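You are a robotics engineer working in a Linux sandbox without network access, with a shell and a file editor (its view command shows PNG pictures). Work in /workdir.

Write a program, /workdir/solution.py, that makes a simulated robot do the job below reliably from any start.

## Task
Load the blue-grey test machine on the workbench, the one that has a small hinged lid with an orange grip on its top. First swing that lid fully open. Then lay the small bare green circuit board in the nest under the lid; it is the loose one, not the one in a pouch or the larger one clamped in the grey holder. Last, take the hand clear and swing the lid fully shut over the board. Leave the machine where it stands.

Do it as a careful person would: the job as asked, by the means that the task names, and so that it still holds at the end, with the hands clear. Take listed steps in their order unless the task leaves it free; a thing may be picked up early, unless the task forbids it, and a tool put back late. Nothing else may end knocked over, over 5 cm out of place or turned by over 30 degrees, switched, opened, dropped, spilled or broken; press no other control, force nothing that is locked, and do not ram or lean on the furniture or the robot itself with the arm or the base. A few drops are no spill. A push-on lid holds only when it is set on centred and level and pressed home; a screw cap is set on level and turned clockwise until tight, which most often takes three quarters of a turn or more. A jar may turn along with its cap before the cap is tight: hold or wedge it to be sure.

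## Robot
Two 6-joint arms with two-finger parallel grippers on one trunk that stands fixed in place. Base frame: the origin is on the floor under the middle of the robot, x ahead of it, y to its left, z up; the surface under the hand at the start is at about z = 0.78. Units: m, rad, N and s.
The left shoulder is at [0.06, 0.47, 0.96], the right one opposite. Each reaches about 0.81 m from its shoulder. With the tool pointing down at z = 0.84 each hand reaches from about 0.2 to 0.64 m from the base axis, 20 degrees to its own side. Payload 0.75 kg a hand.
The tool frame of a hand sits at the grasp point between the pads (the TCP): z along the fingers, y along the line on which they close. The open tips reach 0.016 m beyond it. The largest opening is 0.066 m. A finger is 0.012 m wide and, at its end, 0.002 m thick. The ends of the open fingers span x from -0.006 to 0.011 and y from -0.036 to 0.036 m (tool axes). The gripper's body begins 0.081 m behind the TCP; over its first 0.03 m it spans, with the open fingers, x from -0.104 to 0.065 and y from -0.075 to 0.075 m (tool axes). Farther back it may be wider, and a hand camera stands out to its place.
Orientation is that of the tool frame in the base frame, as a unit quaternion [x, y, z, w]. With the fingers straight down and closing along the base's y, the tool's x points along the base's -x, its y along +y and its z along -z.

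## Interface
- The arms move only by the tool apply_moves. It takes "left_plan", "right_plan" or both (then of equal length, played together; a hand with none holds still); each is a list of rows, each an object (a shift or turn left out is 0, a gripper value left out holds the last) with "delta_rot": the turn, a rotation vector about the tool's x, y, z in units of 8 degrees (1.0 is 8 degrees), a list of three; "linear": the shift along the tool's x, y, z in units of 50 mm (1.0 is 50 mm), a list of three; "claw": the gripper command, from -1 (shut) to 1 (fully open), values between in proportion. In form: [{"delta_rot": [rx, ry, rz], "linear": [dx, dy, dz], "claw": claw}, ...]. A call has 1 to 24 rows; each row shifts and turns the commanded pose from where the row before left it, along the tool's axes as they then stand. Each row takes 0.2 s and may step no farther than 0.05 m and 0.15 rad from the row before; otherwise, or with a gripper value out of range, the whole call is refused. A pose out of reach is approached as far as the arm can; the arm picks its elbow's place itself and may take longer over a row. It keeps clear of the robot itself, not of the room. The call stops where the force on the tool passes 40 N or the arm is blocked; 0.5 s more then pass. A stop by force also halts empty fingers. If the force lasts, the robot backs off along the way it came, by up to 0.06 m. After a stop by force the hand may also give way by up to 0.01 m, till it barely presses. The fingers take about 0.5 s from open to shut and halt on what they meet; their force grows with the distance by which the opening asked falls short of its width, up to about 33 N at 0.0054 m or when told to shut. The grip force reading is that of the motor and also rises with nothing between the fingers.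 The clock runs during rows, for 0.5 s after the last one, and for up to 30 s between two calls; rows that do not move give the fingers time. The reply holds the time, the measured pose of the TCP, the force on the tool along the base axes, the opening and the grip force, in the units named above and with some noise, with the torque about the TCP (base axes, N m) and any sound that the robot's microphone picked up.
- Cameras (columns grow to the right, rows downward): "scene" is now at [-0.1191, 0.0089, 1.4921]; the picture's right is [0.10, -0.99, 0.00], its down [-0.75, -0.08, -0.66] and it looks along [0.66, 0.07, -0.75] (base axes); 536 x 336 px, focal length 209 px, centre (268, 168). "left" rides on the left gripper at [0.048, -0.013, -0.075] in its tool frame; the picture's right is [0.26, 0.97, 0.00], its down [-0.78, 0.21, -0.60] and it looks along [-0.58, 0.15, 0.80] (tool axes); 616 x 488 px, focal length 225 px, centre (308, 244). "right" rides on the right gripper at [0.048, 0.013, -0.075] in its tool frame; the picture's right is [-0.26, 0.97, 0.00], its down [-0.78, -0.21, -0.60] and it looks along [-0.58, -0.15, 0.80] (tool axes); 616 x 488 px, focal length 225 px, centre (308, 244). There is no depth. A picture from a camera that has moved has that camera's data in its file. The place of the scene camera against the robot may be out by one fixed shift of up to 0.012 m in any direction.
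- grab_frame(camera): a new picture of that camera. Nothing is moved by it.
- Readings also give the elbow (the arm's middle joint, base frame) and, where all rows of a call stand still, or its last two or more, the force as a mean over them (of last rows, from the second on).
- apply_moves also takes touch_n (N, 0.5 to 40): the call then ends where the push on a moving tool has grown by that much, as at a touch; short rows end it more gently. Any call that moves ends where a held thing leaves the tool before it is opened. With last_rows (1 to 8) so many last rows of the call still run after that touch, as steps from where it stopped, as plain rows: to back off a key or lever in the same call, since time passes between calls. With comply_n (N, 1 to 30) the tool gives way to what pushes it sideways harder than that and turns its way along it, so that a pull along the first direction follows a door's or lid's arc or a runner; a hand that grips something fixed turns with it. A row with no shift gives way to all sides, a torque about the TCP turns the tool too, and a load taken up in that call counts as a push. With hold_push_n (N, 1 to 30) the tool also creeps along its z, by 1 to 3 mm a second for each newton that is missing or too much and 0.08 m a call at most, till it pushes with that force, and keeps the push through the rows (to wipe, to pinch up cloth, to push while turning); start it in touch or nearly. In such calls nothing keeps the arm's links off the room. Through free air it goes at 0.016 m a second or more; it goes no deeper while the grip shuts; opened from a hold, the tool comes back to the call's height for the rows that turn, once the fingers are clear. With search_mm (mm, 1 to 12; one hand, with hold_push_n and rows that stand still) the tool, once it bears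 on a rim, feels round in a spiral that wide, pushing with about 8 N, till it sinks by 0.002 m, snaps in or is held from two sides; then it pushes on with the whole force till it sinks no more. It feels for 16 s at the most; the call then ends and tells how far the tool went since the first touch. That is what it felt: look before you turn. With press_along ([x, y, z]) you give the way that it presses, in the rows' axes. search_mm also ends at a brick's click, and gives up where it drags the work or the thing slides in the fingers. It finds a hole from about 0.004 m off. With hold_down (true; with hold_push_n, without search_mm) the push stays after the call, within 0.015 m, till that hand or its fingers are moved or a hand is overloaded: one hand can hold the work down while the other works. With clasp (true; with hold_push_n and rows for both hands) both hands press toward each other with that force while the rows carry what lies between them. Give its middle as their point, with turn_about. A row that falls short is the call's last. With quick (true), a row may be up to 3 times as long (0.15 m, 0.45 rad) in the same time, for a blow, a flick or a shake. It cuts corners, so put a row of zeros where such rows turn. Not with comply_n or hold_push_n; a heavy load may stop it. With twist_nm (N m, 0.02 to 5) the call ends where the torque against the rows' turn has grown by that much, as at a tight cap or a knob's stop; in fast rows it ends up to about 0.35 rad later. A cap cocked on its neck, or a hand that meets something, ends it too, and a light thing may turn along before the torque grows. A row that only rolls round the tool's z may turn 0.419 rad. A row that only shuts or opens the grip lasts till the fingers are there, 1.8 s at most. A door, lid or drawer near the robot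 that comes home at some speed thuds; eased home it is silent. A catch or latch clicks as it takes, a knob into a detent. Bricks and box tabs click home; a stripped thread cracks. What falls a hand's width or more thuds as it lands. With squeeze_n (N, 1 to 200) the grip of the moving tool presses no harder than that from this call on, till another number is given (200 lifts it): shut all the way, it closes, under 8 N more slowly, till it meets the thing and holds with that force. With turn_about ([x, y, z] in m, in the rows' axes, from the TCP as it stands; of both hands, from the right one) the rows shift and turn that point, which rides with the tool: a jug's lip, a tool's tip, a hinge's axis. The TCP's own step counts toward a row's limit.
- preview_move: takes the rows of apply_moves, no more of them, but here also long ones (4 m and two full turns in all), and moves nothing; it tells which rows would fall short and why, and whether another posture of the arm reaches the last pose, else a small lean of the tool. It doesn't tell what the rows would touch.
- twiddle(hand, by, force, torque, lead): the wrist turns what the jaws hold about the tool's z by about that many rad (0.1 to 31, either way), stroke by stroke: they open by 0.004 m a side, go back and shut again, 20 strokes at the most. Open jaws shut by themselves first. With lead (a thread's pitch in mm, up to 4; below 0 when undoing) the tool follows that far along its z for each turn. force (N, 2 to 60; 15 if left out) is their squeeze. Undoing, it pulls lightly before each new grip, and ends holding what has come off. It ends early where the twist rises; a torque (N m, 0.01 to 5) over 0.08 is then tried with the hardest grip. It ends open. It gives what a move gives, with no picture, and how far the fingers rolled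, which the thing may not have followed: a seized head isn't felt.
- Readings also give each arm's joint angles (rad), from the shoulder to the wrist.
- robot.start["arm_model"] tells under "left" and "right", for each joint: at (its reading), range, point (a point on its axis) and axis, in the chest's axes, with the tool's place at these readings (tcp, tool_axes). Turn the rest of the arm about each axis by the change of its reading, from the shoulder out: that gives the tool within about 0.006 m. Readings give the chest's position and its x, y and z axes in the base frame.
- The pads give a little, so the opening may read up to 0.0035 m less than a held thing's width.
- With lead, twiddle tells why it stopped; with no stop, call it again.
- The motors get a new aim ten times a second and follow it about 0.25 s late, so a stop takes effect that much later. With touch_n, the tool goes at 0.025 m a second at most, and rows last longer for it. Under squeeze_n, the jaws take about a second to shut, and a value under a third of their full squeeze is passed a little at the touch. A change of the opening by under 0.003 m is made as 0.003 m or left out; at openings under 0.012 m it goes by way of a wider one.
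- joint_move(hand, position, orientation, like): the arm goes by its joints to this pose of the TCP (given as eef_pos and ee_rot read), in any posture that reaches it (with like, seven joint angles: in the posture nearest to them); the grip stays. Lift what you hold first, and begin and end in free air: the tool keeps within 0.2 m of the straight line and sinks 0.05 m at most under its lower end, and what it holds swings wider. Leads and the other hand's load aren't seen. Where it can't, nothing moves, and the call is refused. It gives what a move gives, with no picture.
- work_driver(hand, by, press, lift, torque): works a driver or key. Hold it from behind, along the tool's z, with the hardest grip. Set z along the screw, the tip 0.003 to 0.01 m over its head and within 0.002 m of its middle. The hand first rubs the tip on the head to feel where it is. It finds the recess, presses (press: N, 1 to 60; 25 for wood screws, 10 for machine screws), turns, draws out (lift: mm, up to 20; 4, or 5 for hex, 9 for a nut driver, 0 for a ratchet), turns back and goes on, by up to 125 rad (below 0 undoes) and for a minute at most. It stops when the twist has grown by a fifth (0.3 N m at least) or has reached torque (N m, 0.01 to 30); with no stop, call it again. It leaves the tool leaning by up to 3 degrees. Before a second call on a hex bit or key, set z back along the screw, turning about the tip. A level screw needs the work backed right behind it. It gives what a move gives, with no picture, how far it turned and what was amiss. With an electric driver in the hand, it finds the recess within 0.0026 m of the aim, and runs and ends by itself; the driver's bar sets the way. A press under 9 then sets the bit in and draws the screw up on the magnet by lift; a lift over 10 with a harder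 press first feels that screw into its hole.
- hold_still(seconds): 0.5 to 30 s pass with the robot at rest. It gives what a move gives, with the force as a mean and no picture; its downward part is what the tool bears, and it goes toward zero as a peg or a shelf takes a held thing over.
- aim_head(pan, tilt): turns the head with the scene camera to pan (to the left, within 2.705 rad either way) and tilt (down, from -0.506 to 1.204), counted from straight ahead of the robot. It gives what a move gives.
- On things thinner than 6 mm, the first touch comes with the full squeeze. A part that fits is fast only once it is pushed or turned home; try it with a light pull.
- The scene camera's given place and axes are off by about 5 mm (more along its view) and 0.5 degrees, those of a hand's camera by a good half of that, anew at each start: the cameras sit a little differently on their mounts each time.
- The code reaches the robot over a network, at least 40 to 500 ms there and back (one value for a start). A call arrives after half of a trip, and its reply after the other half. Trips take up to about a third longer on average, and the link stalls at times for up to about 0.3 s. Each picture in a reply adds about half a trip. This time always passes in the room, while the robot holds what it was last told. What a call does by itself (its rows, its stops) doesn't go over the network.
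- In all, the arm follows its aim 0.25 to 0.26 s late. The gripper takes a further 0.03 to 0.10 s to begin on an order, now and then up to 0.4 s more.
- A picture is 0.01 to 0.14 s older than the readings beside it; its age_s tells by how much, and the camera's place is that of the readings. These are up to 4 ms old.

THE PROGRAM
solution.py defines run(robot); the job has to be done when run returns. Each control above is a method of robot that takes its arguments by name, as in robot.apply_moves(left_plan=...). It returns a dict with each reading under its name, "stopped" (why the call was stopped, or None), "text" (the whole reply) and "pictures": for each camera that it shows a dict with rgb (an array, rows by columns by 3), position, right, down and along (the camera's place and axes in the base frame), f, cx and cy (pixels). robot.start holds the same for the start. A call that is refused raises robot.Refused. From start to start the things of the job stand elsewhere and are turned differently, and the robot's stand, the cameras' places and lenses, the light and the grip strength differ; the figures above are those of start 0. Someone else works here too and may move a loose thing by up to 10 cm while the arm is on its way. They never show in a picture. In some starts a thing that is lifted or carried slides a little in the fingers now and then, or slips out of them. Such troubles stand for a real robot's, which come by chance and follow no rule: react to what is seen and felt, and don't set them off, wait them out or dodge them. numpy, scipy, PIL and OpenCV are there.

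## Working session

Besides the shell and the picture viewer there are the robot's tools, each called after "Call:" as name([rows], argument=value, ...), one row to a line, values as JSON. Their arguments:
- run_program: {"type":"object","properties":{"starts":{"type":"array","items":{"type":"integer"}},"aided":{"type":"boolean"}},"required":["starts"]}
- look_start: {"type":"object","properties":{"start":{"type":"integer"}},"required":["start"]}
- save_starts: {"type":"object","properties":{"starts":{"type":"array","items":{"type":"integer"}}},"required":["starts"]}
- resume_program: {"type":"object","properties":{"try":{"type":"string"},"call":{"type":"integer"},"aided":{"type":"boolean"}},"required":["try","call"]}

Start 0 reads:
time: 0.0
left_eef_pos: [0.3487, 0.0617, 1.0215]
left_ee_rot: [0.001, 1.0, 0.005, -0.004]
left_wrist_force: [-0.5, -0.4, -0.4]
left_torque: [0.05, -0.01, -0.01]
left_grip_width: 0.066
left_gripper_force: 0.0
left_joint angles: [0.955, 0.539, 0.0, 0.918, 0.002, 1.7, 0.953]
left_elbow: [0.1778, 0.303, 1.1869]
right_eef_pos: [0.4086, -0.271, 1.0492]
right_ee_rot: [-0.001, 1.0, -0.003, -0.004]
right_wrist_force: [-0.5, -0.8, -1.3]
right_torque: [0.02, -0.08, -0.05]
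right_grip_width: 0.066
right_gripper_force: 0.0
right_joint angles: [0.52, 0.15, 0.0, 1.417, 0.0, 1.587, 0.517]
right_elbow: [0.15, -0.4188, 1.2482]
chest position: [-0.0, 0.0, 0.9599]
chest axes: [[1.0, 0.0, 0.0], [0.0, 1.0, 0.0], [0.0, 0.0, 1.0]]
head pan, tilt: [0.101, 0.85]
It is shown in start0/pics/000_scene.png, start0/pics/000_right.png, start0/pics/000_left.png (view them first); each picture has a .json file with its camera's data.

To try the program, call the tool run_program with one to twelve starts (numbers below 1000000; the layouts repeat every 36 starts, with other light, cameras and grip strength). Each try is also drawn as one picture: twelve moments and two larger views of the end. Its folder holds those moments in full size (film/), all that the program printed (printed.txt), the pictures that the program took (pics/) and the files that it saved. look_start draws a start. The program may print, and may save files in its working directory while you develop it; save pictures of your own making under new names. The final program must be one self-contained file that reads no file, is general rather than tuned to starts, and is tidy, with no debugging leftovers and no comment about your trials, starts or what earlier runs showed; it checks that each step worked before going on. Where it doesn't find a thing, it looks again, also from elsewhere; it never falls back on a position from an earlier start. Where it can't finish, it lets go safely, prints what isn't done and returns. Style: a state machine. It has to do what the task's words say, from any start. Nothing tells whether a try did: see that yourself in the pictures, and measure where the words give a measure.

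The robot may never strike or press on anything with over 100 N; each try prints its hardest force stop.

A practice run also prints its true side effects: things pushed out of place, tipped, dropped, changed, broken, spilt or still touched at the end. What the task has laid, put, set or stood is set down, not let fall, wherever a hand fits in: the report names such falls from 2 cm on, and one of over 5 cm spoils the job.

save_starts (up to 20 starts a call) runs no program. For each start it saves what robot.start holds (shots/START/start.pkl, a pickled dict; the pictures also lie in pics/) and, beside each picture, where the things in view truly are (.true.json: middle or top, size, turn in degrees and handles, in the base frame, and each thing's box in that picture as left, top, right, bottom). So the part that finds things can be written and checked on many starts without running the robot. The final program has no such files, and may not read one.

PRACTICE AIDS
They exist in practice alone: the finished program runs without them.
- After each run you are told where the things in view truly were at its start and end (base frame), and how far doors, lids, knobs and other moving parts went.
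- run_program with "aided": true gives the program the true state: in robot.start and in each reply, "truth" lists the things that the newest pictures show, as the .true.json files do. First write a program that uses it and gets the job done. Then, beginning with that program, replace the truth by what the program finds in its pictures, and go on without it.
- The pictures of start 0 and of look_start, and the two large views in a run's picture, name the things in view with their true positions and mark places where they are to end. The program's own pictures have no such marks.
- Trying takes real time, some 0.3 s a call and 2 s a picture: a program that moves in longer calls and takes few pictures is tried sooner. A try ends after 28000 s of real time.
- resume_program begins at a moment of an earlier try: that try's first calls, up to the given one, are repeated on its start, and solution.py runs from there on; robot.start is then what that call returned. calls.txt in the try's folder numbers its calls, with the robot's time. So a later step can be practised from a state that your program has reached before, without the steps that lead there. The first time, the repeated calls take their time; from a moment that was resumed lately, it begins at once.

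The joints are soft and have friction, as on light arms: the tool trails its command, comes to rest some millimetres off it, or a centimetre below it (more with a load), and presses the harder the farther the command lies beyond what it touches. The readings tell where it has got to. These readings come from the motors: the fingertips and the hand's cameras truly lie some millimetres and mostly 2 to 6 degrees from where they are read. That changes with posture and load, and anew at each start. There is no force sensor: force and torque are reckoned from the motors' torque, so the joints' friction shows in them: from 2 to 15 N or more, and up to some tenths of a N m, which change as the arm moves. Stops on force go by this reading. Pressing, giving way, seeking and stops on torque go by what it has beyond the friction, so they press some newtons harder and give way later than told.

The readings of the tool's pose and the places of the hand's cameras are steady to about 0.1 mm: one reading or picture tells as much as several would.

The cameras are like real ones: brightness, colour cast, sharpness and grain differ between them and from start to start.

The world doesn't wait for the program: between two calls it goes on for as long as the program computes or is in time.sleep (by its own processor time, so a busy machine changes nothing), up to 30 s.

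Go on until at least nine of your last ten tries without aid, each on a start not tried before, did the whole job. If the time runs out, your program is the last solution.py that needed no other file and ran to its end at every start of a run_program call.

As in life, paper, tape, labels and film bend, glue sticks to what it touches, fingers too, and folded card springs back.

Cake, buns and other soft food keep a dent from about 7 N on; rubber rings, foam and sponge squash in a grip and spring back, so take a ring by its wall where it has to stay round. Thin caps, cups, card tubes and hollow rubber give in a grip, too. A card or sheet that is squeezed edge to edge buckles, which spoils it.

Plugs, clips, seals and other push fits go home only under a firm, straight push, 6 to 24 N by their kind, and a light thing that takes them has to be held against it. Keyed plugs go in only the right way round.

```bash
cd /workdir; ls -laR . | head -50; cat start0/pics/*.json; nproc; python3 -c "import cv2, scipy, numpy; print(cv2.__version__, scipy.__version__, numpy.__version__)"
```

```text
.:
total 16
drwxr-xr-x  4 agent agent 4096 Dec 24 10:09 .
drwxr-xr-x 22 root  root  4096 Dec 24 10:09 ..
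drwxr-xr-x  2 agent agent 4096 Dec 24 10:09 pics
drwxr-xr-x  3 agent agent 4096 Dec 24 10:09 start0

./pics:
total 8
drwxr-xr-x 2 agent agent 4096 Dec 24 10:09 .
drwxr-xr-x 4 agent agent 4096 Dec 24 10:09 ..

./start0:
total 12
drwxr-xr-x 3 agent agent 4096 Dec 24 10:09 .
drwxr-xr-x 4 agent agent 4096 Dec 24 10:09 ..
drwxr-xr-x 2 agent agent 4096 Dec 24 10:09 pics

./start0/pics:
total 1176
drwxr-xr-x 2 agent agent   4096 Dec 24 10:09 .
drwxr-xr-x 3 agent agent   4096 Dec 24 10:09 ..
-rw-r--r-- 1 agent agent    198 Jan  1  1970 000_left.json
-rw-r--r-- 1 agent agent 446512 Jan  1  1970 000_left.png
-rw-r--r-- 1 agent agent    201 Jan  1  1970 000_right.json
-rw-r--r-- 1 agent agent 433166 Jan  1  1970 000_right.png
-rw-r--r-- 1 agent agent    198 Jan  1  1970 000_scene.json
-rw-r--r-- 1 agent agent 297254 Jan  1  1970 000_scene.png
{"position": [0.3007, 0.0476, 1.0968], "right": [-0.2555, 0.9667, 0.0138], "down": [0.7821, 0.1982, 0.5908], "along": [0.5684, 0.1618, -0.8067], "f": 225.0, "cx": 308.0, "cy": 244.0, "age_s": 0.023}{"position": [0.3607, -0.2574, 1.1239], "right": [0.2533, 0.9673, -0.0081], "down": [0.7821, -0.1999, 0.5903], "along": [0.5694, -0.1559, -0.8071], "f": 225.0, "cx": 308.0, "cy": 244.0, "age_s": 0.016}{"position": [-0.1191, 0.0089, 1.4921], "right": [0.1011, -0.9949, 0.0], "down": [-0.7478, -0.076, -0.6596], "along": [0.6562, 0.0667, -0.7516], "f": 209.3, "cx": 268.0, "cy": 168.0, "age_s": 0.049}2
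4.12.0 1.16.1 2.3.5
```

View /workdir/start0/pics/000_scene.png

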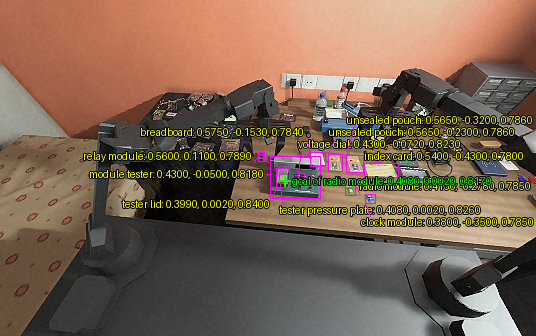

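View /workdir/start0/pics/000_right.png

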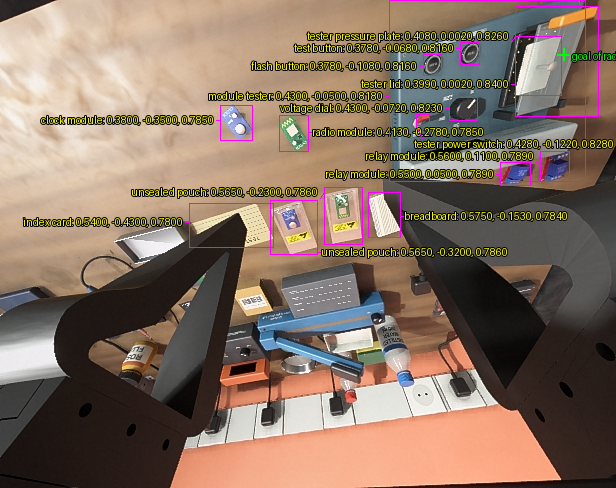

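View /workdir/start0/pics/000_left.png

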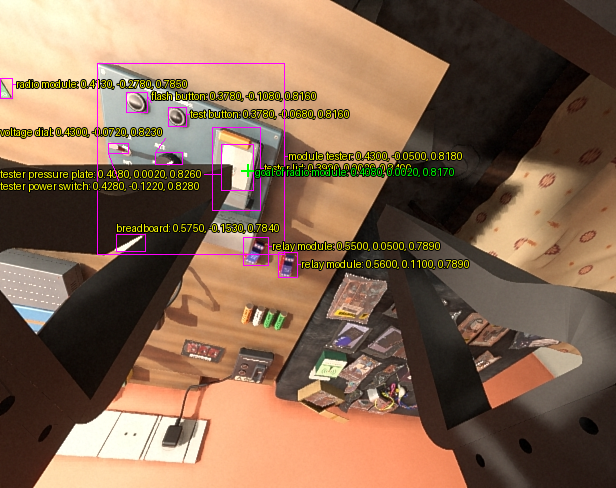

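Call:
save_starts(starts=[0,1,2,3,4,5,6,7,8,9,10,11,12,13,14,15,16,17,18,19])

```text
shots/0: start.pkl, pics/000_scene.true.json, pics/000_right.true.json, pics/000_left.true.json
shots/1: start.pkl, pics/000_scene.true.json, pics/000_right.true.json, pics/000_left.true.json
shots/2: start.pkl, pics/000_scene.true.json, pics/000_right.true.json, pics/000_left.true.json
shots/3: start.pkl, pics/000_scene.true.json, pics/000_right.true.json, pics/000_left.true.json
shots/4: start.pkl, pics/000_scene.true.json, pics/000_right.true.json, pics/000_left.true.json
shots/5: start.pkl, pics/000_scene.true.json, pics/000_right.true.json, pics/000_left.true.json
shots/6: start.pkl, pics/000_scene.true.json, pics/000_right.true.json, pics/000_left.true.json
shots/7: start.pkl, pics/000_scene.true.json, pics/000_right.true.json, pics/000_left.true.json
shots/8: start.pkl, pics/000_scene.true.json, pics/000_right.true.json, pics/000_left.true.json
shots/9: start.pkl, pics/000_scene.true.json, pics/000_right.true.json, pics/000_left.true.json
shots/10: start.pkl, pics/000_scene.true.json, pics/000_right.true.json, pics/000_left.true.json
shots/11: start.pkl, pics/000_scene.true.json, pics/000_right.true.json, pics/000_left.true.json
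shots/12: start.pkl, pics/000_scene.true.json, pics/000_right.true.json, pics/000_left.true.json
shots/13: start.pkl, pics/000_scene.true.json, pics/000_right.true.json, pics/000_left.true.json
shots/14: start.pkl, pics/000_scene.true.json, pics/000_right.true.json, pics/000_left.true.json
shots/15: start.pkl, pics/000_scene.true.json, pics/000_right.true.json, pics/000_left.true.json
shots/16: start.pkl, pics/000_scene.true.json, pics/000_right.true.json, pics/000_left.true.json
shots/17: start.pkl, pics/000_scene.true.json, pics/000_right.true.json, pics/000_left.true.json
shots/18: start.pkl, pics/000_scene.true.json, pics/000_right.true.json, pics/000_left.true.json
shots/19: start.pkl, pics/000_scene.true.json, pics/000_right.true.json, pics/000_left.true.json
```

Call:
save_starts(starts=[20,21,22,23,24,25,26,27,28,29,30,31,32,33,34,35])

```text
shots/20: start.pkl, pics/000_scene.true.json, pics/000_right.true.json, pics/000_left.true.json
shots/21: start.pkl, pics/000_scene.true.json, pics/000_right.true.json, pics/000_left.true.json
shots/22: start.pkl, pics/000_scene.true.json, pics/000_right.true.json, pics/000_left.true.json
shots/23: start.pkl, pics/000_scene.true.json, pics/000_right.true.json, pics/000_left.true.json
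shots/24: start.pkl, pics/000_scene.true.json, pics/000_right.true.json, pics/000_left.true.json
shots/25: start.pkl, pics/000_scene.true.json, pics/000_right.true.json, pics/000_left.true.json
shots/26: start.pkl, pics/000_scene.true.json, pics/000_right.true.json, pics/000_left.true.json
shots/27: start.pkl, pics/000_scene.true.json, pics/000_right.true.json, pics/000_left.true.json
shots/28: start.pkl, pics/000_scene.true.json, pics/000_right.true.json, pics/000_left.true.json
shots/29: start.pkl, pics/000_scene.true.json, pics/000_right.true.json, pics/000_left.true.json
shots/30: start.pkl, pics/000_scene.true.json, pics/000_right.true.json, pics/000_left.true.json
shots/31: start.pkl, pics/000_scene.true.json, pics/000_right.true.json, pics/000_left.true.json
shots/32: start.pkl, pics/000_scene.true.json, pics/000_right.true.json, pics/000_left.true.json
shots/33: start.pkl, pics/000_scene.true.json, pics/000_right.true.json, pics/000_left.true.json
shots/34: start.pkl, pics/000_scene.true.json, pics/000_right.true.json, pics/000_left.true.json
shots/35: start.pkl, pics/000_scene.true.json, pics/000_right.true.json, pics/000_left.true.json
```

```bash
cd /workdir; ls shots/0 shots/0/pics; cat shots/0/pics/000_scene.true.json; python3 -c "
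import pickle
d=pickle.load(open('shots/0/start.pkl','rb'))
for k,v in d.items():
    if k=='pictures':
        for c,p in v.items(): print(c,{kk:(vv if kk!='rgb' else vv.shape) for kk,vv in p.items()})
    else: print(k,':',v)
"
```

```text
shots/0:
pics
start.pkl

shots/0/pics:
000_left.json
000_left.png
000_left.true.json
000_right.json
000_right.png
000_right.true.json
000_scene.json
000_scene.png
000_scene.true.json
{"time_s": 0.0, "things": [{"name": "tester lid", "centre": [0.399, 0.002, 0.84], "handles": [[0.372, 0.002, 0.85]], "moves": "turns", "axis": [0.0, 1.0, 0.0], "pivot": [0.449, 0.002, 0.84], "now": -0.0, "shut_open": [0.0, 95.0], "box": [276, 168, 289, 187]}, {"name": "radio module", "centre": [0.413, -0.278, 0.785], "size": [0.022, 0.042, 0.01], "yaw": 110.0, "tilt": 0, "foot_top_z": [0.78, 0.79], "box": [345, 185, 355, 195]}, {"name": "tester nest", "top": [0.408, 0.002, 0.817], "size": [0.044, 0.064], "yaw": -90.0}, {"name": "tester pressure plate", "centre": [0.408, 0.002, 0.826], "moves": "slides", "axis": [0.0, 0.0, 1.0], "now": -0.0, "shut_open": [0.0, 0.012], "box": [279, 174, 287, 181]}, {"name": "test button", "centre": [0.378, -0.068, 0.816], "handles": [[0.378, -0.068, 0.817]], "moves": "slides", "axis": [0.0, 0.0, -1.0], "now": -0.0, "shut_open": [0.0, 0.002]}, {"name": "voltage dial", "centre": [0.43, -0.072, 0.823], "handles": [[0.43, -0.072, 0.825]], "moves": "turns", "axis": [0.0, 0.0, -1.0], "pivot": [0.43, -0.072, 0.814], "now": 0.0, "shut_open": [0.0, 270.0], "box": [298, 173, 304, 180]}, {"name": "module tester", "centre": [0.43, -0.05, 0.818], "size": [0.19, 0.15, 0.076], "yaw": -90.0, "tilt": 0, "foot_top_z": [0.78, 0.856], "box": [270, 156, 320, 198]}, {"name": "tester power switch", "centre": [0.428, -0.122, 0.828], "handles": [[0.427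, -0.122, 0.831]], "moves": "turns", "axis": [0.0, 1.0, 0.0], "pivot": [0.434, -0.122, 0.815], "now": -0.0, "shut_open": [0.0, 50.0]}, {"name": "flash button", "centre": [0.378, -0.108, 0.816], "handles": [[0.378, -0.108, 0.817]], "moves": "slides", "axis": [0.0, 0.0, -1.0], "now": -0.0, "shut_open": [0.0, 0.002]}, {"name": "clock module", "centre": [0.38, -0.35, 0.785], "size": [0.024, 0.036, 0.01], "yaw": -70.0, "tilt": 0, "foot_top_z": [0.78, 0.79], "box": [365, 194, 375, 203]}, {"name": "unsealed pouch", "centre": [0.565, -0.23, 0.786], "size": [0.056, 0.104, 0.012], "yaw": -92.0, "tilt": 0, "foot_top_z": [0.78, 0.792], "box": [328, 154, 342, 171]}, {"name": "unsealed pouch", "centre": [0.565, -0.32, 0.786], "size": [0.056, 0.104, 0.012], "yaw": -87.0, "tilt": 0, "foot_top_z": [0.78, 0.792], "box": [346, 155, 363, 172]}, {"name": "relay module", "centre": [0.55, 0.05, 0.789], "size": [0.026, 0.048, 0.017], "yaw": -102.0, "tilt": 0, "foot_top_z": [0.78, 0.797]}, {"name": "relay module", "centre": [0.56, 0.11, 0.789], "size": [0.026, 0.048, 0.017], "yaw": -85.0, "tilt": 0, "foot_top_z": [0.78, 0.797], "box": [258, 152, 264, 161]}, {"name": "breadboard", "centre": [0.575, -0.153, 0.784], "size": [0.054, 0.083, 0.008], "yaw": -83.0, "tilt": 0, "foot_top_z": [0.78, 0.788], "box": [310, 152, 325, 166]}, {"name": "index card", "centre": [0.54, -0.43, 0.78], "size": [0.127, 0.076, 0.0], "yaw": -87.0, "tilt": 0, "foot_top_z": [0.78, 0.78], "box": [364, 163, 398, 177]}]}stopped : None
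text : time: 0.0
left_eef_pos: [0.3487, 0.0617, 1.0215]
left_ee_rot: [0.001, 1.0, 0.005, -0.004]
left_wrist_force: [-0.5, -0.4, -0.4]
left_torque: [0.05, -0.01, -0.01]
left_grip_width: 0.066
left_gripper_force: 0.0
left_joint angles: [0.955, 0.539, 0.0, 0.918, 0.002, 1.7, 0.953]
left_elbow: [0.1778, 0.303, 1.1869]
right_eef_pos: [0.4086, -0.271, 1.0492]
right_ee_rot: [-0.001, 1.0, -0.003, -0.004]
right_wrist_force: [-0.5, -0.8, -1.3]
right_torque: [0.02, -0.08, -0.05]
right_grip_width: 0.066
right_gripper_force: 0.0
right_joint angles: [0.52, 0.15, 0.0, 1.417, 0.0, 1.587, 0.517]
right_elbow: [0.15, -0.4188, 1.2482]
chest position: [-0.0, 0.0, 0.9599]
chest axes: [[1.0, 0.0, 0.0], [0.0, 1.0, 0.0], [0.0, 0.0, 1.0]]
head pan, tilt: [0.101, 0.85]
time : 0.0
left_eef_pos : [0.3487, 0.0617, 1.0215]
left_ee_rot : [0.001, 1.0, 0.005, -0.004]
left_wrist_force : [-0.5, -0.4, -0.4]
left_torque : [0.05, -0.01, -0.01]
left_grip_width : 0.066
left_gripper_force : 0.0
left_joint angles : [0.955, 0.539, 0.0, 0.918, 0.002, 1.7, 0.953]
left_elbow : [0.1778, 0.303, 1.1869]
right_eef_pos : [0.4086, -0.271, 1.0492]
right_ee_rot : [-0.001, 1.0, -0.003, -0.004]
right_wrist_force : [-0.5, -0.8, -1.3]
right_torque : [0.02, -0.08, -0.05]
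right_grip_width : 0.066
right_gripper_force : 0.0
right_joint angles : [0.52, 0.15, 0.0, 1.417, 0.0, 1.587, 0.517]
right_elbow : [0.15, -0.4188, 1.2482]
chest position : [-0.0, 0.0, 0.9599]
chest axes : [[1.0, 0.0, 0.0], [0.0, 1.0, 0.0], [0.0, 0.0, 1.0]]
head pan, tilt : [0.101, 0.85]
scene {'position': array([-0.1191,  0.0089,  1.4921]), 'right': array([ 0.1011, -0.9949,  0.    ]), 'down': array([-0.7478, -0.076 , -0.6596]), 'along': array([ 0.6562,  0.0667, -0.7516]), 'f': 209.3, 'cx': 268.0, 'cy': 168.0, 'age_s': 0.049, 'rgb': (336, 536, 3)}
right {'position': array([ 0.3607, -0.2574,  1.1239]), 'right': array([ 0.2533,  0.9673, -0.0081]), 'down': array([ 0.7821, -0.1999,  0.5903]), 'along': array([ 0.5694, -0.1559, -0.8071]), 'f': 225.0, 'cx': 308.0, 'cy': 244.0, 'age_s': 0.016, 'rgb': (488, 616, 3)}
left {'position': array([0.3007, 0.0476, 1.0968]), 'right': array([-0.2555,  0.9667,  0.0138]), 'down': array([0.7821, 0.1982, 0.5908]), 'along': array([ 0.5684,  0.1618, -0.8067]), 'f': 225.0, 'cx': 308.0, 'cy': 244.0, 'age_s': 0.023, 'rgb': (488, 616, 3)}
arm_model : {'left': {'at': [0.95487, 0.53878, 0.0, 0.91735, 0.00192, 1.70065, 0.95312], 'range': [[-3.05433, 3.05433], [-1.81514, 1.22173], [0.0, 0.0], [0.03491, 3.10669], [-3.05433, 3.05433], [-1.8326, 2.19911], [-3.05433, 3.05433]], 'point': [[0.06, 0.47, -0.048], [0.06, 0.47, 0.0], [0.06, 0.47, 0.0], [0.1785, 0.3026, 0.2269], [0.2932, 0.1404, 0.2498], [0.3506, 0.0593, 0.2612], [0.3495, 0.0605, 0.1565]], 'axis': [[0.0, 0.0, -1.0], [0.8163, 0.5777, 0.0], [0.0, 0.0, 0.0], [0.8163, 0.5777, 0.0], [-0.5739, 0.8109, -0.1143], [0.8164, 0.5775, -0.0019], [0.0103, -0.0113, 0.9999]], 'slides': [False, False, False, False, False, False, False], 'tcp': [0.3486, 0.0616, 0.0615], 'tool_axes': [[-1.0, 0.0012, 0.0096], [0.0013, 0.9999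, 0.0113], [-0.0096, 0.0113, -0.9999]]}, 'right': {'at': [0.51941, 0.14923, 0.0, 1.41756, -0.0007, 1.58598, 0.51679], 'range': [[-3.05433, 3.05433], [-1.81514, 1.22173], [0.0, 0.0], [0.03491, 3.10669], [-3.05433, 3.05433], [-1.8326, 2.19911], [-3.05433, 3.05433]], 'point': [[0.06, -0.47, -0.0481], [0.06, -0.47, 0.0], [0.06, -0.47, 0.0], [0.1498, -0.4186, 0.2878], [0.3235, -0.3193, 0.2886], [0.4103, -0.2697, 0.289], [0.4093, -0.2704, 0.1843]], 'axis': [[0.0, 0.0, 1.0], [-0.4964, 0.8681, 0.0], [0.0, 0.0, 0.0], [-0.4964, 0.8681, 0.0], [0.8681, 0.4964, 0.004], [-0.4964, 0.8681, -0.0007], [-0.0094, -0.0062, -0.9999]], 'slides': [False, False, False, False, False, False, False], 'tcp': [0.4085, -0.271, 0.0893], 'tool_axes': [[-1.0, -0.0019, 0.0086], [-0.0019, 1.0, -0.0062], [-0.0086, -0.0062, -0.9999]]}}
```

```bash
cd /workdir; python3 -c "
import json,pickle,numpy as np
for s in range(36):
    th={}
    names=[]
    for c in ['scene','left','right']:
        for t in json.load(open(f'shots/{s}/pics/000_{c}.true.json'))['things']:
            th.setdefault(t['name'],t)
    d=pickle.load(open(f'shots/{s}/start.pkl','rb'))
    m=th['module tester'];l=th['tester lid'];r=th.get('radio module');n=th['tester nest'];c=th.get('clock module')
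    print(s,'T',m['centre'],m['yaw'],m['size'],'nest',n['top'],'lid',l['shut_open'],l['now'],'R',r and (r['centre'],r['yaw']),'C',c and c['centre'], d['left_eef_pos'],d['right_eef_pos'],d['head pan, tilt'],d['chest position'])
    print('    ',[k for k in th if k not in ('tester lid','radio module','tester nest','tester pressure plate','test button','voltage dial','module tester','tester power switch','flash button','clock module')])
"
```

```text
0 T [0.43, -0.05, 0.818] -90.0 [0.19, 0.15, 0.076] nest [0.408, 0.002, 0.817] lid [0.0, 95.0] -0.0 R ([0.413, -0.278, 0.785], 110.0) C [0.38, -0.35, 0.785] [0.3487, 0.0617, 1.0215] [0.4086, -0.271, 1.0492] [0.101, 0.85] [-0.0, 0.0, 0.9599]
     ['unsealed pouch', 'relay module', 'breadboard', 'index card']Traceback (most recent call last):
  File "<string>", line 10, in <module>
    m=th['module tester'];l=th['tester lid'];r=th.get('radio module');n=th['tester nest'];c=th.get('clock module')
                                                                        ~~^^^^^^^^^^^^^^^
KeyError: 'tester nest'
```

```bash
cd /workdir; mkdir -p v; python3 -c "
import cv2,numpy as np
ims=[cv2.imread(f'shots/{s}/pics/000_scene.png') for s in range(12)]
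cv2.imwrite('v/a.png',np.vstack([np.hstack(ims[i*3:i*3+3]) for i in range(4)]))
im=cv2.imread('shots/0/pics/000_right.png')
cv2.imwrite('v/b.png',cv2.resize(im[0:260,200:616],None,fx=3.5,fy=3.5,interpolation=cv2.INTER_CUBIC))
"
```

```text
(no output)
```

View /workdir/v/a.png

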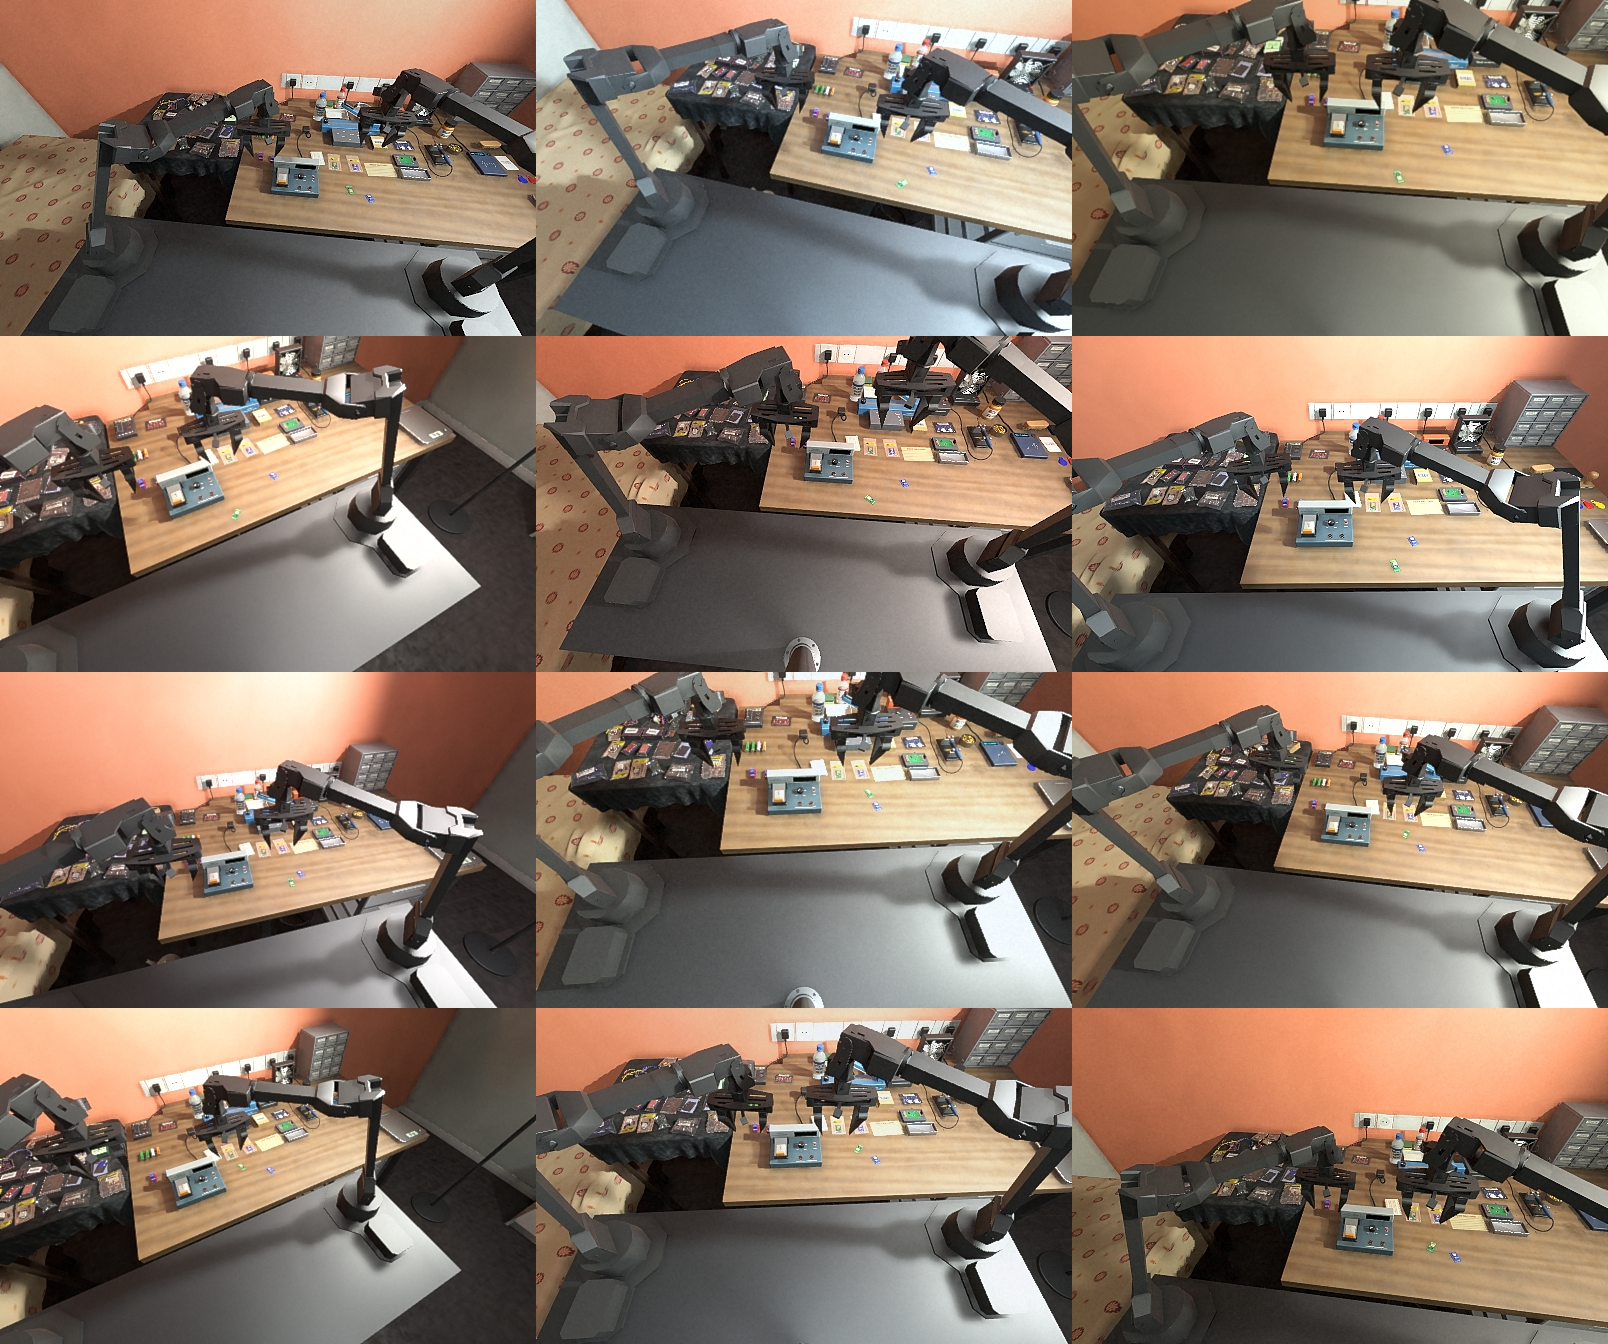

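View /workdir/v/b.png

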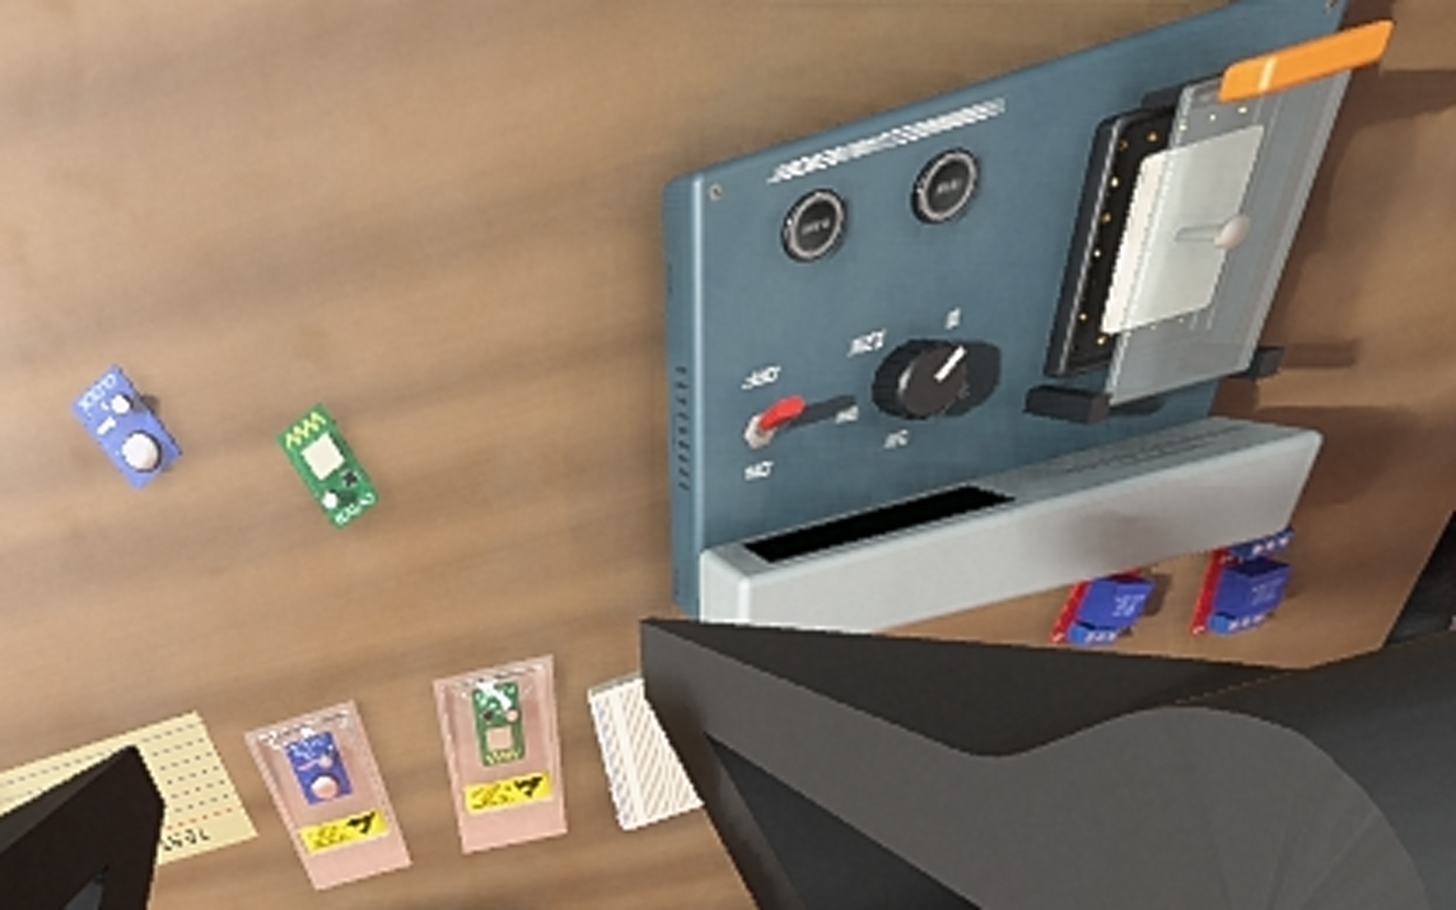

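```bash
cd /workdir; python3 -c "
import json,pickle,numpy as np
for s in range(36):
    th={}
    names=[]
    for c in ['scene','left','right']:
        for t in json.load(open(f'shots/{s}/pics/000_{c}.true.json'))['things']:
            th.setdefault(t['name'],t)
    d=pickle.load(open(f'shots/{s}/start.pkl','rb'))
    m=th['module tester'];l=th['tester lid'];r=th.get('radio module');n=th.get('tester nest');c=th.get('clock module')
    print(s,'T',m['centre'],m['yaw'],'piv',l['pivot'],l['shut_open'][1],l['now'],'R',r and (r['centre'],r['yaw']),'C',c and c['centre'][:2], np.round(d['left_eef_pos'],2),np.round(d['right_eef_pos'],2),d['head pan, tilt'],d['chest position'][2], round(d['pictures']['scene']['f']),round(d['pictures']['right']['f']))
    x=[k for k in th if k not in ('tester lid','radio module','tester nest','tester pressure plate','test button','voltage dial','module tester','tester power switch','flash button','clock module','unsealed pouch', 'relay module', 'breadboard', 'index card')]
    if x: print('    ',x)
"
```

```text
0 T [0.43, -0.05, 0.818] -90.0 piv [0.449, 0.002, 0.84] 95.0 -0.0 R ([0.413, -0.278, 0.785], 110.0) C [0.38, -0.35] [0.35 0.06 1.02] [ 0.41 -0.27  1.05] [0.101, 0.85] 0.9599 209 225
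1 T [0.48, 0.0, 0.818] -90.0 piv [0.499, 0.052, 0.84] 95.0 -0.0 R ([0.35, -0.201, 0.785], -137.0) C [0.43, -0.3] [0.37 0.2  1.02] [ 0.33 -0.12  1.02] [0.253, 0.969] 0.96 238 225
     ['wifi board multipack', 'module tester cord']
2 T [0.43, 0.0, 0.818] -90.0 piv [0.449, 0.052, 0.84] 95.0 -0.0 R ([0.266, -0.142, 0.785], 110.0) C [0.38, -0.3] [0.33 0.12 1.02] [ 0.28 -0.09  1.07] [0.08, 1.03] 0.9601 266 225
     ['module tester cord', 'wifi board multipack']
3 T [0.43, 0.0, 0.818] -90.0 piv [0.449, 0.052, 0.84] 95.0 -0.0 R ([0.284, -0.108, 0.785], -136.0) C [0.38, -0.3] [0.32 0.15 1.02] [ 0.33 -0.11  1.02] [-0.454, 0.997] 0.9599 233 225
     ['module tester cord']
4 T [0.43, -0.05, 0.818] -90.0 piv [0.449, 0.002, 0.84] 95.0 -0.0 R ([0.293, -0.211, 0.785], -41.0) C [0.38, -0.35] [0.28 0.09 1.07] [ 0.3  -0.18  1.12] [0.087, 1.054] 0.9599 213 225
5 T [0.43, 0.05, 0.818] -90.0 piv [0.449, 0.102, 0.84] 95.0 -0.0 R ([0.287, -0.174, 0.785], -77.0) C [0.38, -0.25] [0.37 0.19 1.02] [ 0.35 -0.07  1.02] [-0.005, 0.817] 0.96 253 225
     ['module tester cord']
6 T [0.48, 0.0, 0.818] -90.0 piv [0.499, 0.052, 0.84] 95.0 -0.0 R ([0.396, -0.249, 0.785], 89.0) C [0.43, -0.3] [0.26 0.12 1.08] [ 0.31 -0.16  1.09] [-0.241, 0.724] 0.96 218 225
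7 T [0.43, 0.0, 0.818] -90.0 piv [0.449, 0.052, 0.84] 95.0 -0.0 R ([0.44, -0.283, 0.785], -71.0) C [0.38, -0.3] [0.37 0.19 1.02] [ 0.32 -0.16  1.06] [-0.054, 1.073] 0.96 235 225
     ['wifi board multipack']
8 T [0.43, 0.05, 0.818] -90.0 piv [0.449, 0.102, 0.84] 95.0 -0.0 R ([0.443, -0.196, 0.785], 67.0) C [0.38, -0.25] [0.35 0.23 1.05] [ 0.33 -0.12  1.02] [0.112, 0.946] 0.96 214 225
9 T [0.43, 0.0, 0.818] -90.0 piv [0.449, 0.052, 0.84] 95.0 -0.0 R ([0.453, -0.195, 0.785], -76.0) C [0.38, -0.3] [0.31 0.17 1.1 ] [ 0.33 -0.13  1.02] [-0.452, 0.904] 0.96 210 225
     ['module tester cord']
10 T [0.43, 0.0, 0.818] -90.0 piv [0.449, 0.052, 0.84] 95.0 -0.0 R ([0.435, -0.244, 0.785], 50.0) C [0.38, -0.3] [0.33 0.13 1.02] [ 0.27 -0.09  1.07] [-0.058, 1.002] 0.96 233 225
     ['wifi board multipack', 'module tester cord']
11 T [0.43, 0.0, 0.818] -90.0 piv [0.449, 0.052, 0.84] 95.0 -0.0 R ([0.41, -0.229, 0.785], -118.0) C [0.38, -0.3] [0.34 0.11 1.02] [ 0.26 -0.12  1.1 ] [0.138, 0.693] 0.9601 242 225
     ['module tester cord', 'wifi board multipack']
12 T [0.43, 0.05, 0.818] -90.0 piv [0.449, 0.102, 0.84] 95.0 -0.0 R ([0.396, -0.107, 0.785], -31.0) C [0.38, -0.25] [0.38 0.25 1.07] [ 0.28 -0.08  1.05] [0.035, 0.848] 0.9599 234 225
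     ['wifi board multipack']
13 T [0.43, -0.05, 0.818] -90.0 piv [0.449, 0.002, 0.84] 95.0 -0.0 R ([0.292, -0.264, 0.785], -53.0) C [0.38, -0.35] [0.28 0.07 1.08] [ 0.32 -0.15  1.02] [-0.101, 0.754] 0.9601 214 225
     ['module tester cord']
14 T [0.48, 0.0, 0.818] -90.0 piv [0.499, 0.052, 0.84] 95.0 -0.0 R ([0.479, -0.161, 0.785], -57.0) C [0.43, -0.3] [0.39 0.21 1.02] [ 0.27 -0.11  1.07] [0.264, 0.733] 0.9601 216 225
     ['wifi board multipack', 'motor multipack', 'module tester cord', 'rechargeable battery']
15 T [0.48, 0.0, 0.818] -90.0 piv [0.499, 0.052, 0.84] 95.0 -0.0 R ([0.503, -0.172, 0.785], -155.0) C [0.43, -0.3] [0.26 0.13 1.09] [ 0.27 -0.09  1.06] [-0.126, 0.942] 0.9599 223 225
16 T [0.43, 0.0, 0.818] -90.0 piv [0.449, 0.052, 0.84] 95.0 -0.0 R ([0.342, -0.183, 0.785], 179.0) C [0.38, -0.3] [0.37 0.2  1.02] [ 0.32 -0.16  1.1 ] [-0.393, 0.799] 0.96 225 225
     ['wifi board multipack', 'motor multipack']
17 T [0.48, 0.0, 0.818] -90.0 piv [0.499, 0.052, 0.84] 95.0 -0.0 R ([0.37, -0.129, 0.785], 118.0) C [0.43, -0.3] [0.26 0.13 1.08] [ 0.27 -0.1   1.09] [-0.143, 1.028] 0.96 235 225
18 T [0.48, -0.05, 0.818] -90.0 piv [0.499, 0.002, 0.84] 95.0 -0.0 R ([0.337, -0.249, 0.785], -110.0) C [0.43, -0.35] [0.27 0.1  1.06] [ 0.35 -0.22  1.07] [-0.459, 0.993] 0.96 243 225
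     ['module tester cord']
19 T [0.48, 0.0, 0.818] -90.0 piv [0.499, 0.052, 0.84] 95.0 -0.0 R ([0.353, -0.201, 0.785], 7.0) C [0.43, -0.3] [0.26 0.13 1.07] [ 0.33 -0.14  1.02] [-0.213, 0.661] 0.9599 228 225
     ['module tester cord']
20 T [0.43, -0.05, 0.818] -90.0 piv [0.449, 0.002, 0.84] 95.0 -0.0 R ([0.439, -0.277, 0.785], 41.0) C [0.38, -0.35] [0.29 0.05 1.05] [ 0.31 -0.18  1.11] [-0.147, 0.995] 0.9598 200 225
     ['module tester cord']
21 T [0.43, 0.0, 0.818] -90.0 piv [0.449, 0.052, 0.84] 95.0 -0.0 R ([0.409, -0.202, 0.785], -20.0) C [0.38, -0.3] [0.27 0.12 1.08] [ 0.32 -0.15  1.02] [0.091, 1.052] 0.9601 234 225
     ['module tester cord']
22 T [0.43, 0.0, 0.818] -90.0 piv [0.449, 0.052, 0.84] 95.0 -0.0 R ([0.31, -0.244, 0.785], -85.0) C [0.38, -0.3] [0.34 0.11 1.02] [ 0.32 -0.15  1.06] [-0.499, 0.789] 0.96 219 225
     ['module tester cord']
23 T [0.43, 0.0, 0.818] -90.0 piv [0.449, 0.052, 0.84] 95.0 -0.0 R ([0.287, -0.258, 0.785], 134.0) C [0.38, -0.3] [0.33 0.12 1.05] [ 0.27 -0.1   1.08] [-0.117, 0.792] 0.9599 221 225
     ['module tester cord', 'wifi board multipack']
24 T [0.43, 0.05, 0.818] -90.0 piv [0.449, 0.102, 0.84] 95.0 -0.0 R ([0.39, -0.149, 0.785], -3.0) C [0.38, -0.25] [0.31 0.17 1.06] [ 0.33 -0.12  1.02] [0.007, 1.028] 0.96 266 225
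25 T [0.43, 0.0, 0.818] -90.0 piv [0.449, 0.052, 0.84] 95.0 -0.0 R ([0.366, -0.192, 0.785], 93.0) C [0.38, -0.3] [0.27 0.12 1.08] [ 0.34 -0.11  1.02] [0.012, 0.787] 0.9599 245 225
     ['module tester cord']
26 T [0.43, 0.0, 0.818] -90.0 piv [0.449, 0.052, 0.84] 95.0 -0.0 R ([0.307, -0.249, 0.785], -66.0) C [0.38, -0.3] [0.27 0.12 1.07] [ 0.33 -0.12  1.05] [0.262, 1.084] 0.9603 205 225
     ['module tester cord']
27 T [0.43, -0.05, 0.818] -90.0 piv [0.449, 0.002, 0.84] 95.0 -0.0 R ([0.313, -0.256, 0.785], 134.0) C [0.38, -0.35] [0.28 0.06 1.05] [ 0.36 -0.22  1.02] [-0.103, 0.78] 0.9601 256 225
     ['module tester cord']
28 T [0.43, 0.0, 0.818] -90.0 piv [0.449, 0.052, 0.84] 95.0 -0.0 R ([0.45, -0.199, 0.785], 71.0) C [0.38, -0.3] [0.33 0.13 1.02] [ 0.31 -0.17  1.07] [0.202, 0.873] 0.96 235 225
     ['wifi board multipack']
29 T [0.43, -0.05, 0.818] -90.0 piv [0.449, 0.002, 0.84] 95.0 -0.0 R ([0.319, -0.257, 0.785], 84.0) C [0.38, -0.35] [0.34 0.1  1.02] [ 0.39 -0.29  1.08] [-0.536, 1.096] 0.96 213 225
30 T [0.43, 0.0, 0.818] -90.0 piv [0.449, 0.052, 0.84] 95.0 -0.0 R ([0.46, -0.166, 0.785], 71.0) C [0.38, -0.3] [0.31 0.17 1.08] [ 0.27 -0.09  1.08] [0.054, 1.073] 0.96 220 225
     ['wifi board multipack']
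31 T [0.43, -0.05, 0.818] -90.0 piv [0.449, 0.002, 0.84] 95.0 -0.0 R ([0.474, -0.33, 0.785], -173.0) C [0.38, -0.35] [0.35 0.07 1.02] [ 0.3  -0.18  1.12] [0.11, 0.916] 0.96 226 225
     ['module tester cord', 'wifi board multipack']
32 T [0.43, 0.0, 0.818] -90.0 piv [0.449, 0.052, 0.84] 95.0 -0.0 R ([0.326, -0.193, 0.785], 164.0) C [0.38, -0.3] [0.37 0.19 1.02] [ 0.33 -0.13  1.02] [-0.531, 1.143] 0.9598 207 225
     ['wifi board multipack']
33 T [0.43, 0.0, 0.818] -90.0 piv [0.449, 0.052, 0.84] 95.0 -0.0 R ([0.37, -0.158, 0.785], -72.0) C [0.38, -0.3] [0.37 0.2  1.02] [ 0.32 -0.16  1.07] [-0.12, 1.065] 0.9599 210 225
     ['wifi board multipack']
34 T [0.43, -0.05, 0.818] -90.0 piv [0.449, 0.002, 0.84] 95.0 -0.0 R ([0.285, -0.302, 0.785], 99.0) C [0.38, -0.35] [0.34 0.12 1.05] [ 0.31 -0.18  1.1 ] [-0.433, 1.086] 0.9601 233 225
     ['wifi board multipack']
35 T [0.43, 0.0, 0.818] -90.0 piv [0.449, 0.052, 0.84] 95.0 -0.0 R ([0.379, -0.215, 0.785], 66.0) C [0.38, -0.3] [0.28 0.09 1.06] [ 0.33 -0.13  1.02] [-0.124, 0.836] 0.9599 224 225
     ['module tester cord']
```

Call:
look_start(start=3)

```text
time: 0.0
left_eef_pos: [0.321, 0.1504, 1.0231]
left_ee_rot: [0.0, 1.0, 0.005, -0.004]
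left_wrist_force: [0.7, 0.1, 0.2]
left_torque: [0.02, 0.02, 0.0]
left_grip_width: 0.066
left_gripper_force: 0.1
left_joint angles: [0.887, 0.194, 0.0, 1.445, 0.0, 1.517, 0.885]
left_elbow: [0.133, 0.38, 1.2429]
right_eef_pos: [0.3349, -0.1141, 1.0227]
right_ee_rot: [-0.001, 1.0, -0.005, -0.003]
right_wrist_force: [-0.2, -0.2, -0.4]
right_torque: [0.03, 0.02, -0.01]
right_grip_width: 0.066
right_gripper_force: 0.0
right_joint angles: [0.915, 0.325, 0.0, 1.255, 0.0, 1.573, 0.911]
right_elbow: [0.1529, -0.3499, 1.225]
chest position: [-0.0001, 0.0002, 0.9599]
chest axes: [[1.0, 0.0, 0.0], [0.0, 1.0, 0.0], [0.0, 0.0, 1.0]]
head pan, tilt: [-0.454, 0.997]
pictures: runs/003_start3/pics/000_scene.png, runs/003_start3/pics/000_right.png, runs/003_start3/pics/000_left.png
```

View /workdir/shots/3/pics/000_right.png

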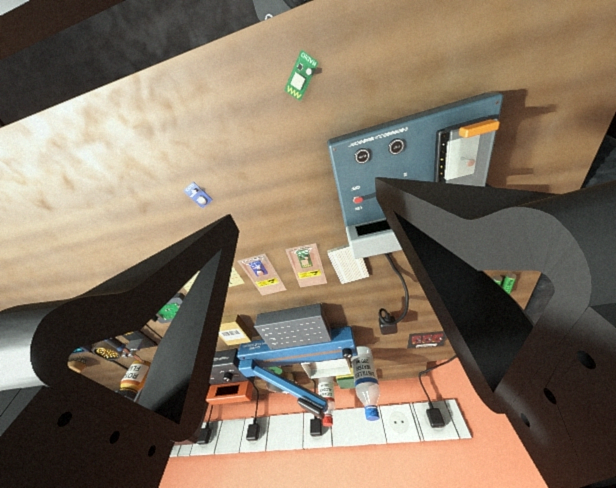

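```bash
cd /workdir; python3 -c "
import cv2,numpy as np
ims=[cv2.imread(f'shots/{s}/pics/000_right.png') for s in (1,2,5,7,9,12)]
cv2.imwrite('v/a.png',np.vstack([np.hstack(ims[i*3:i*3+3]) for i in range(2)]))
"
```

```text
(no output)
```

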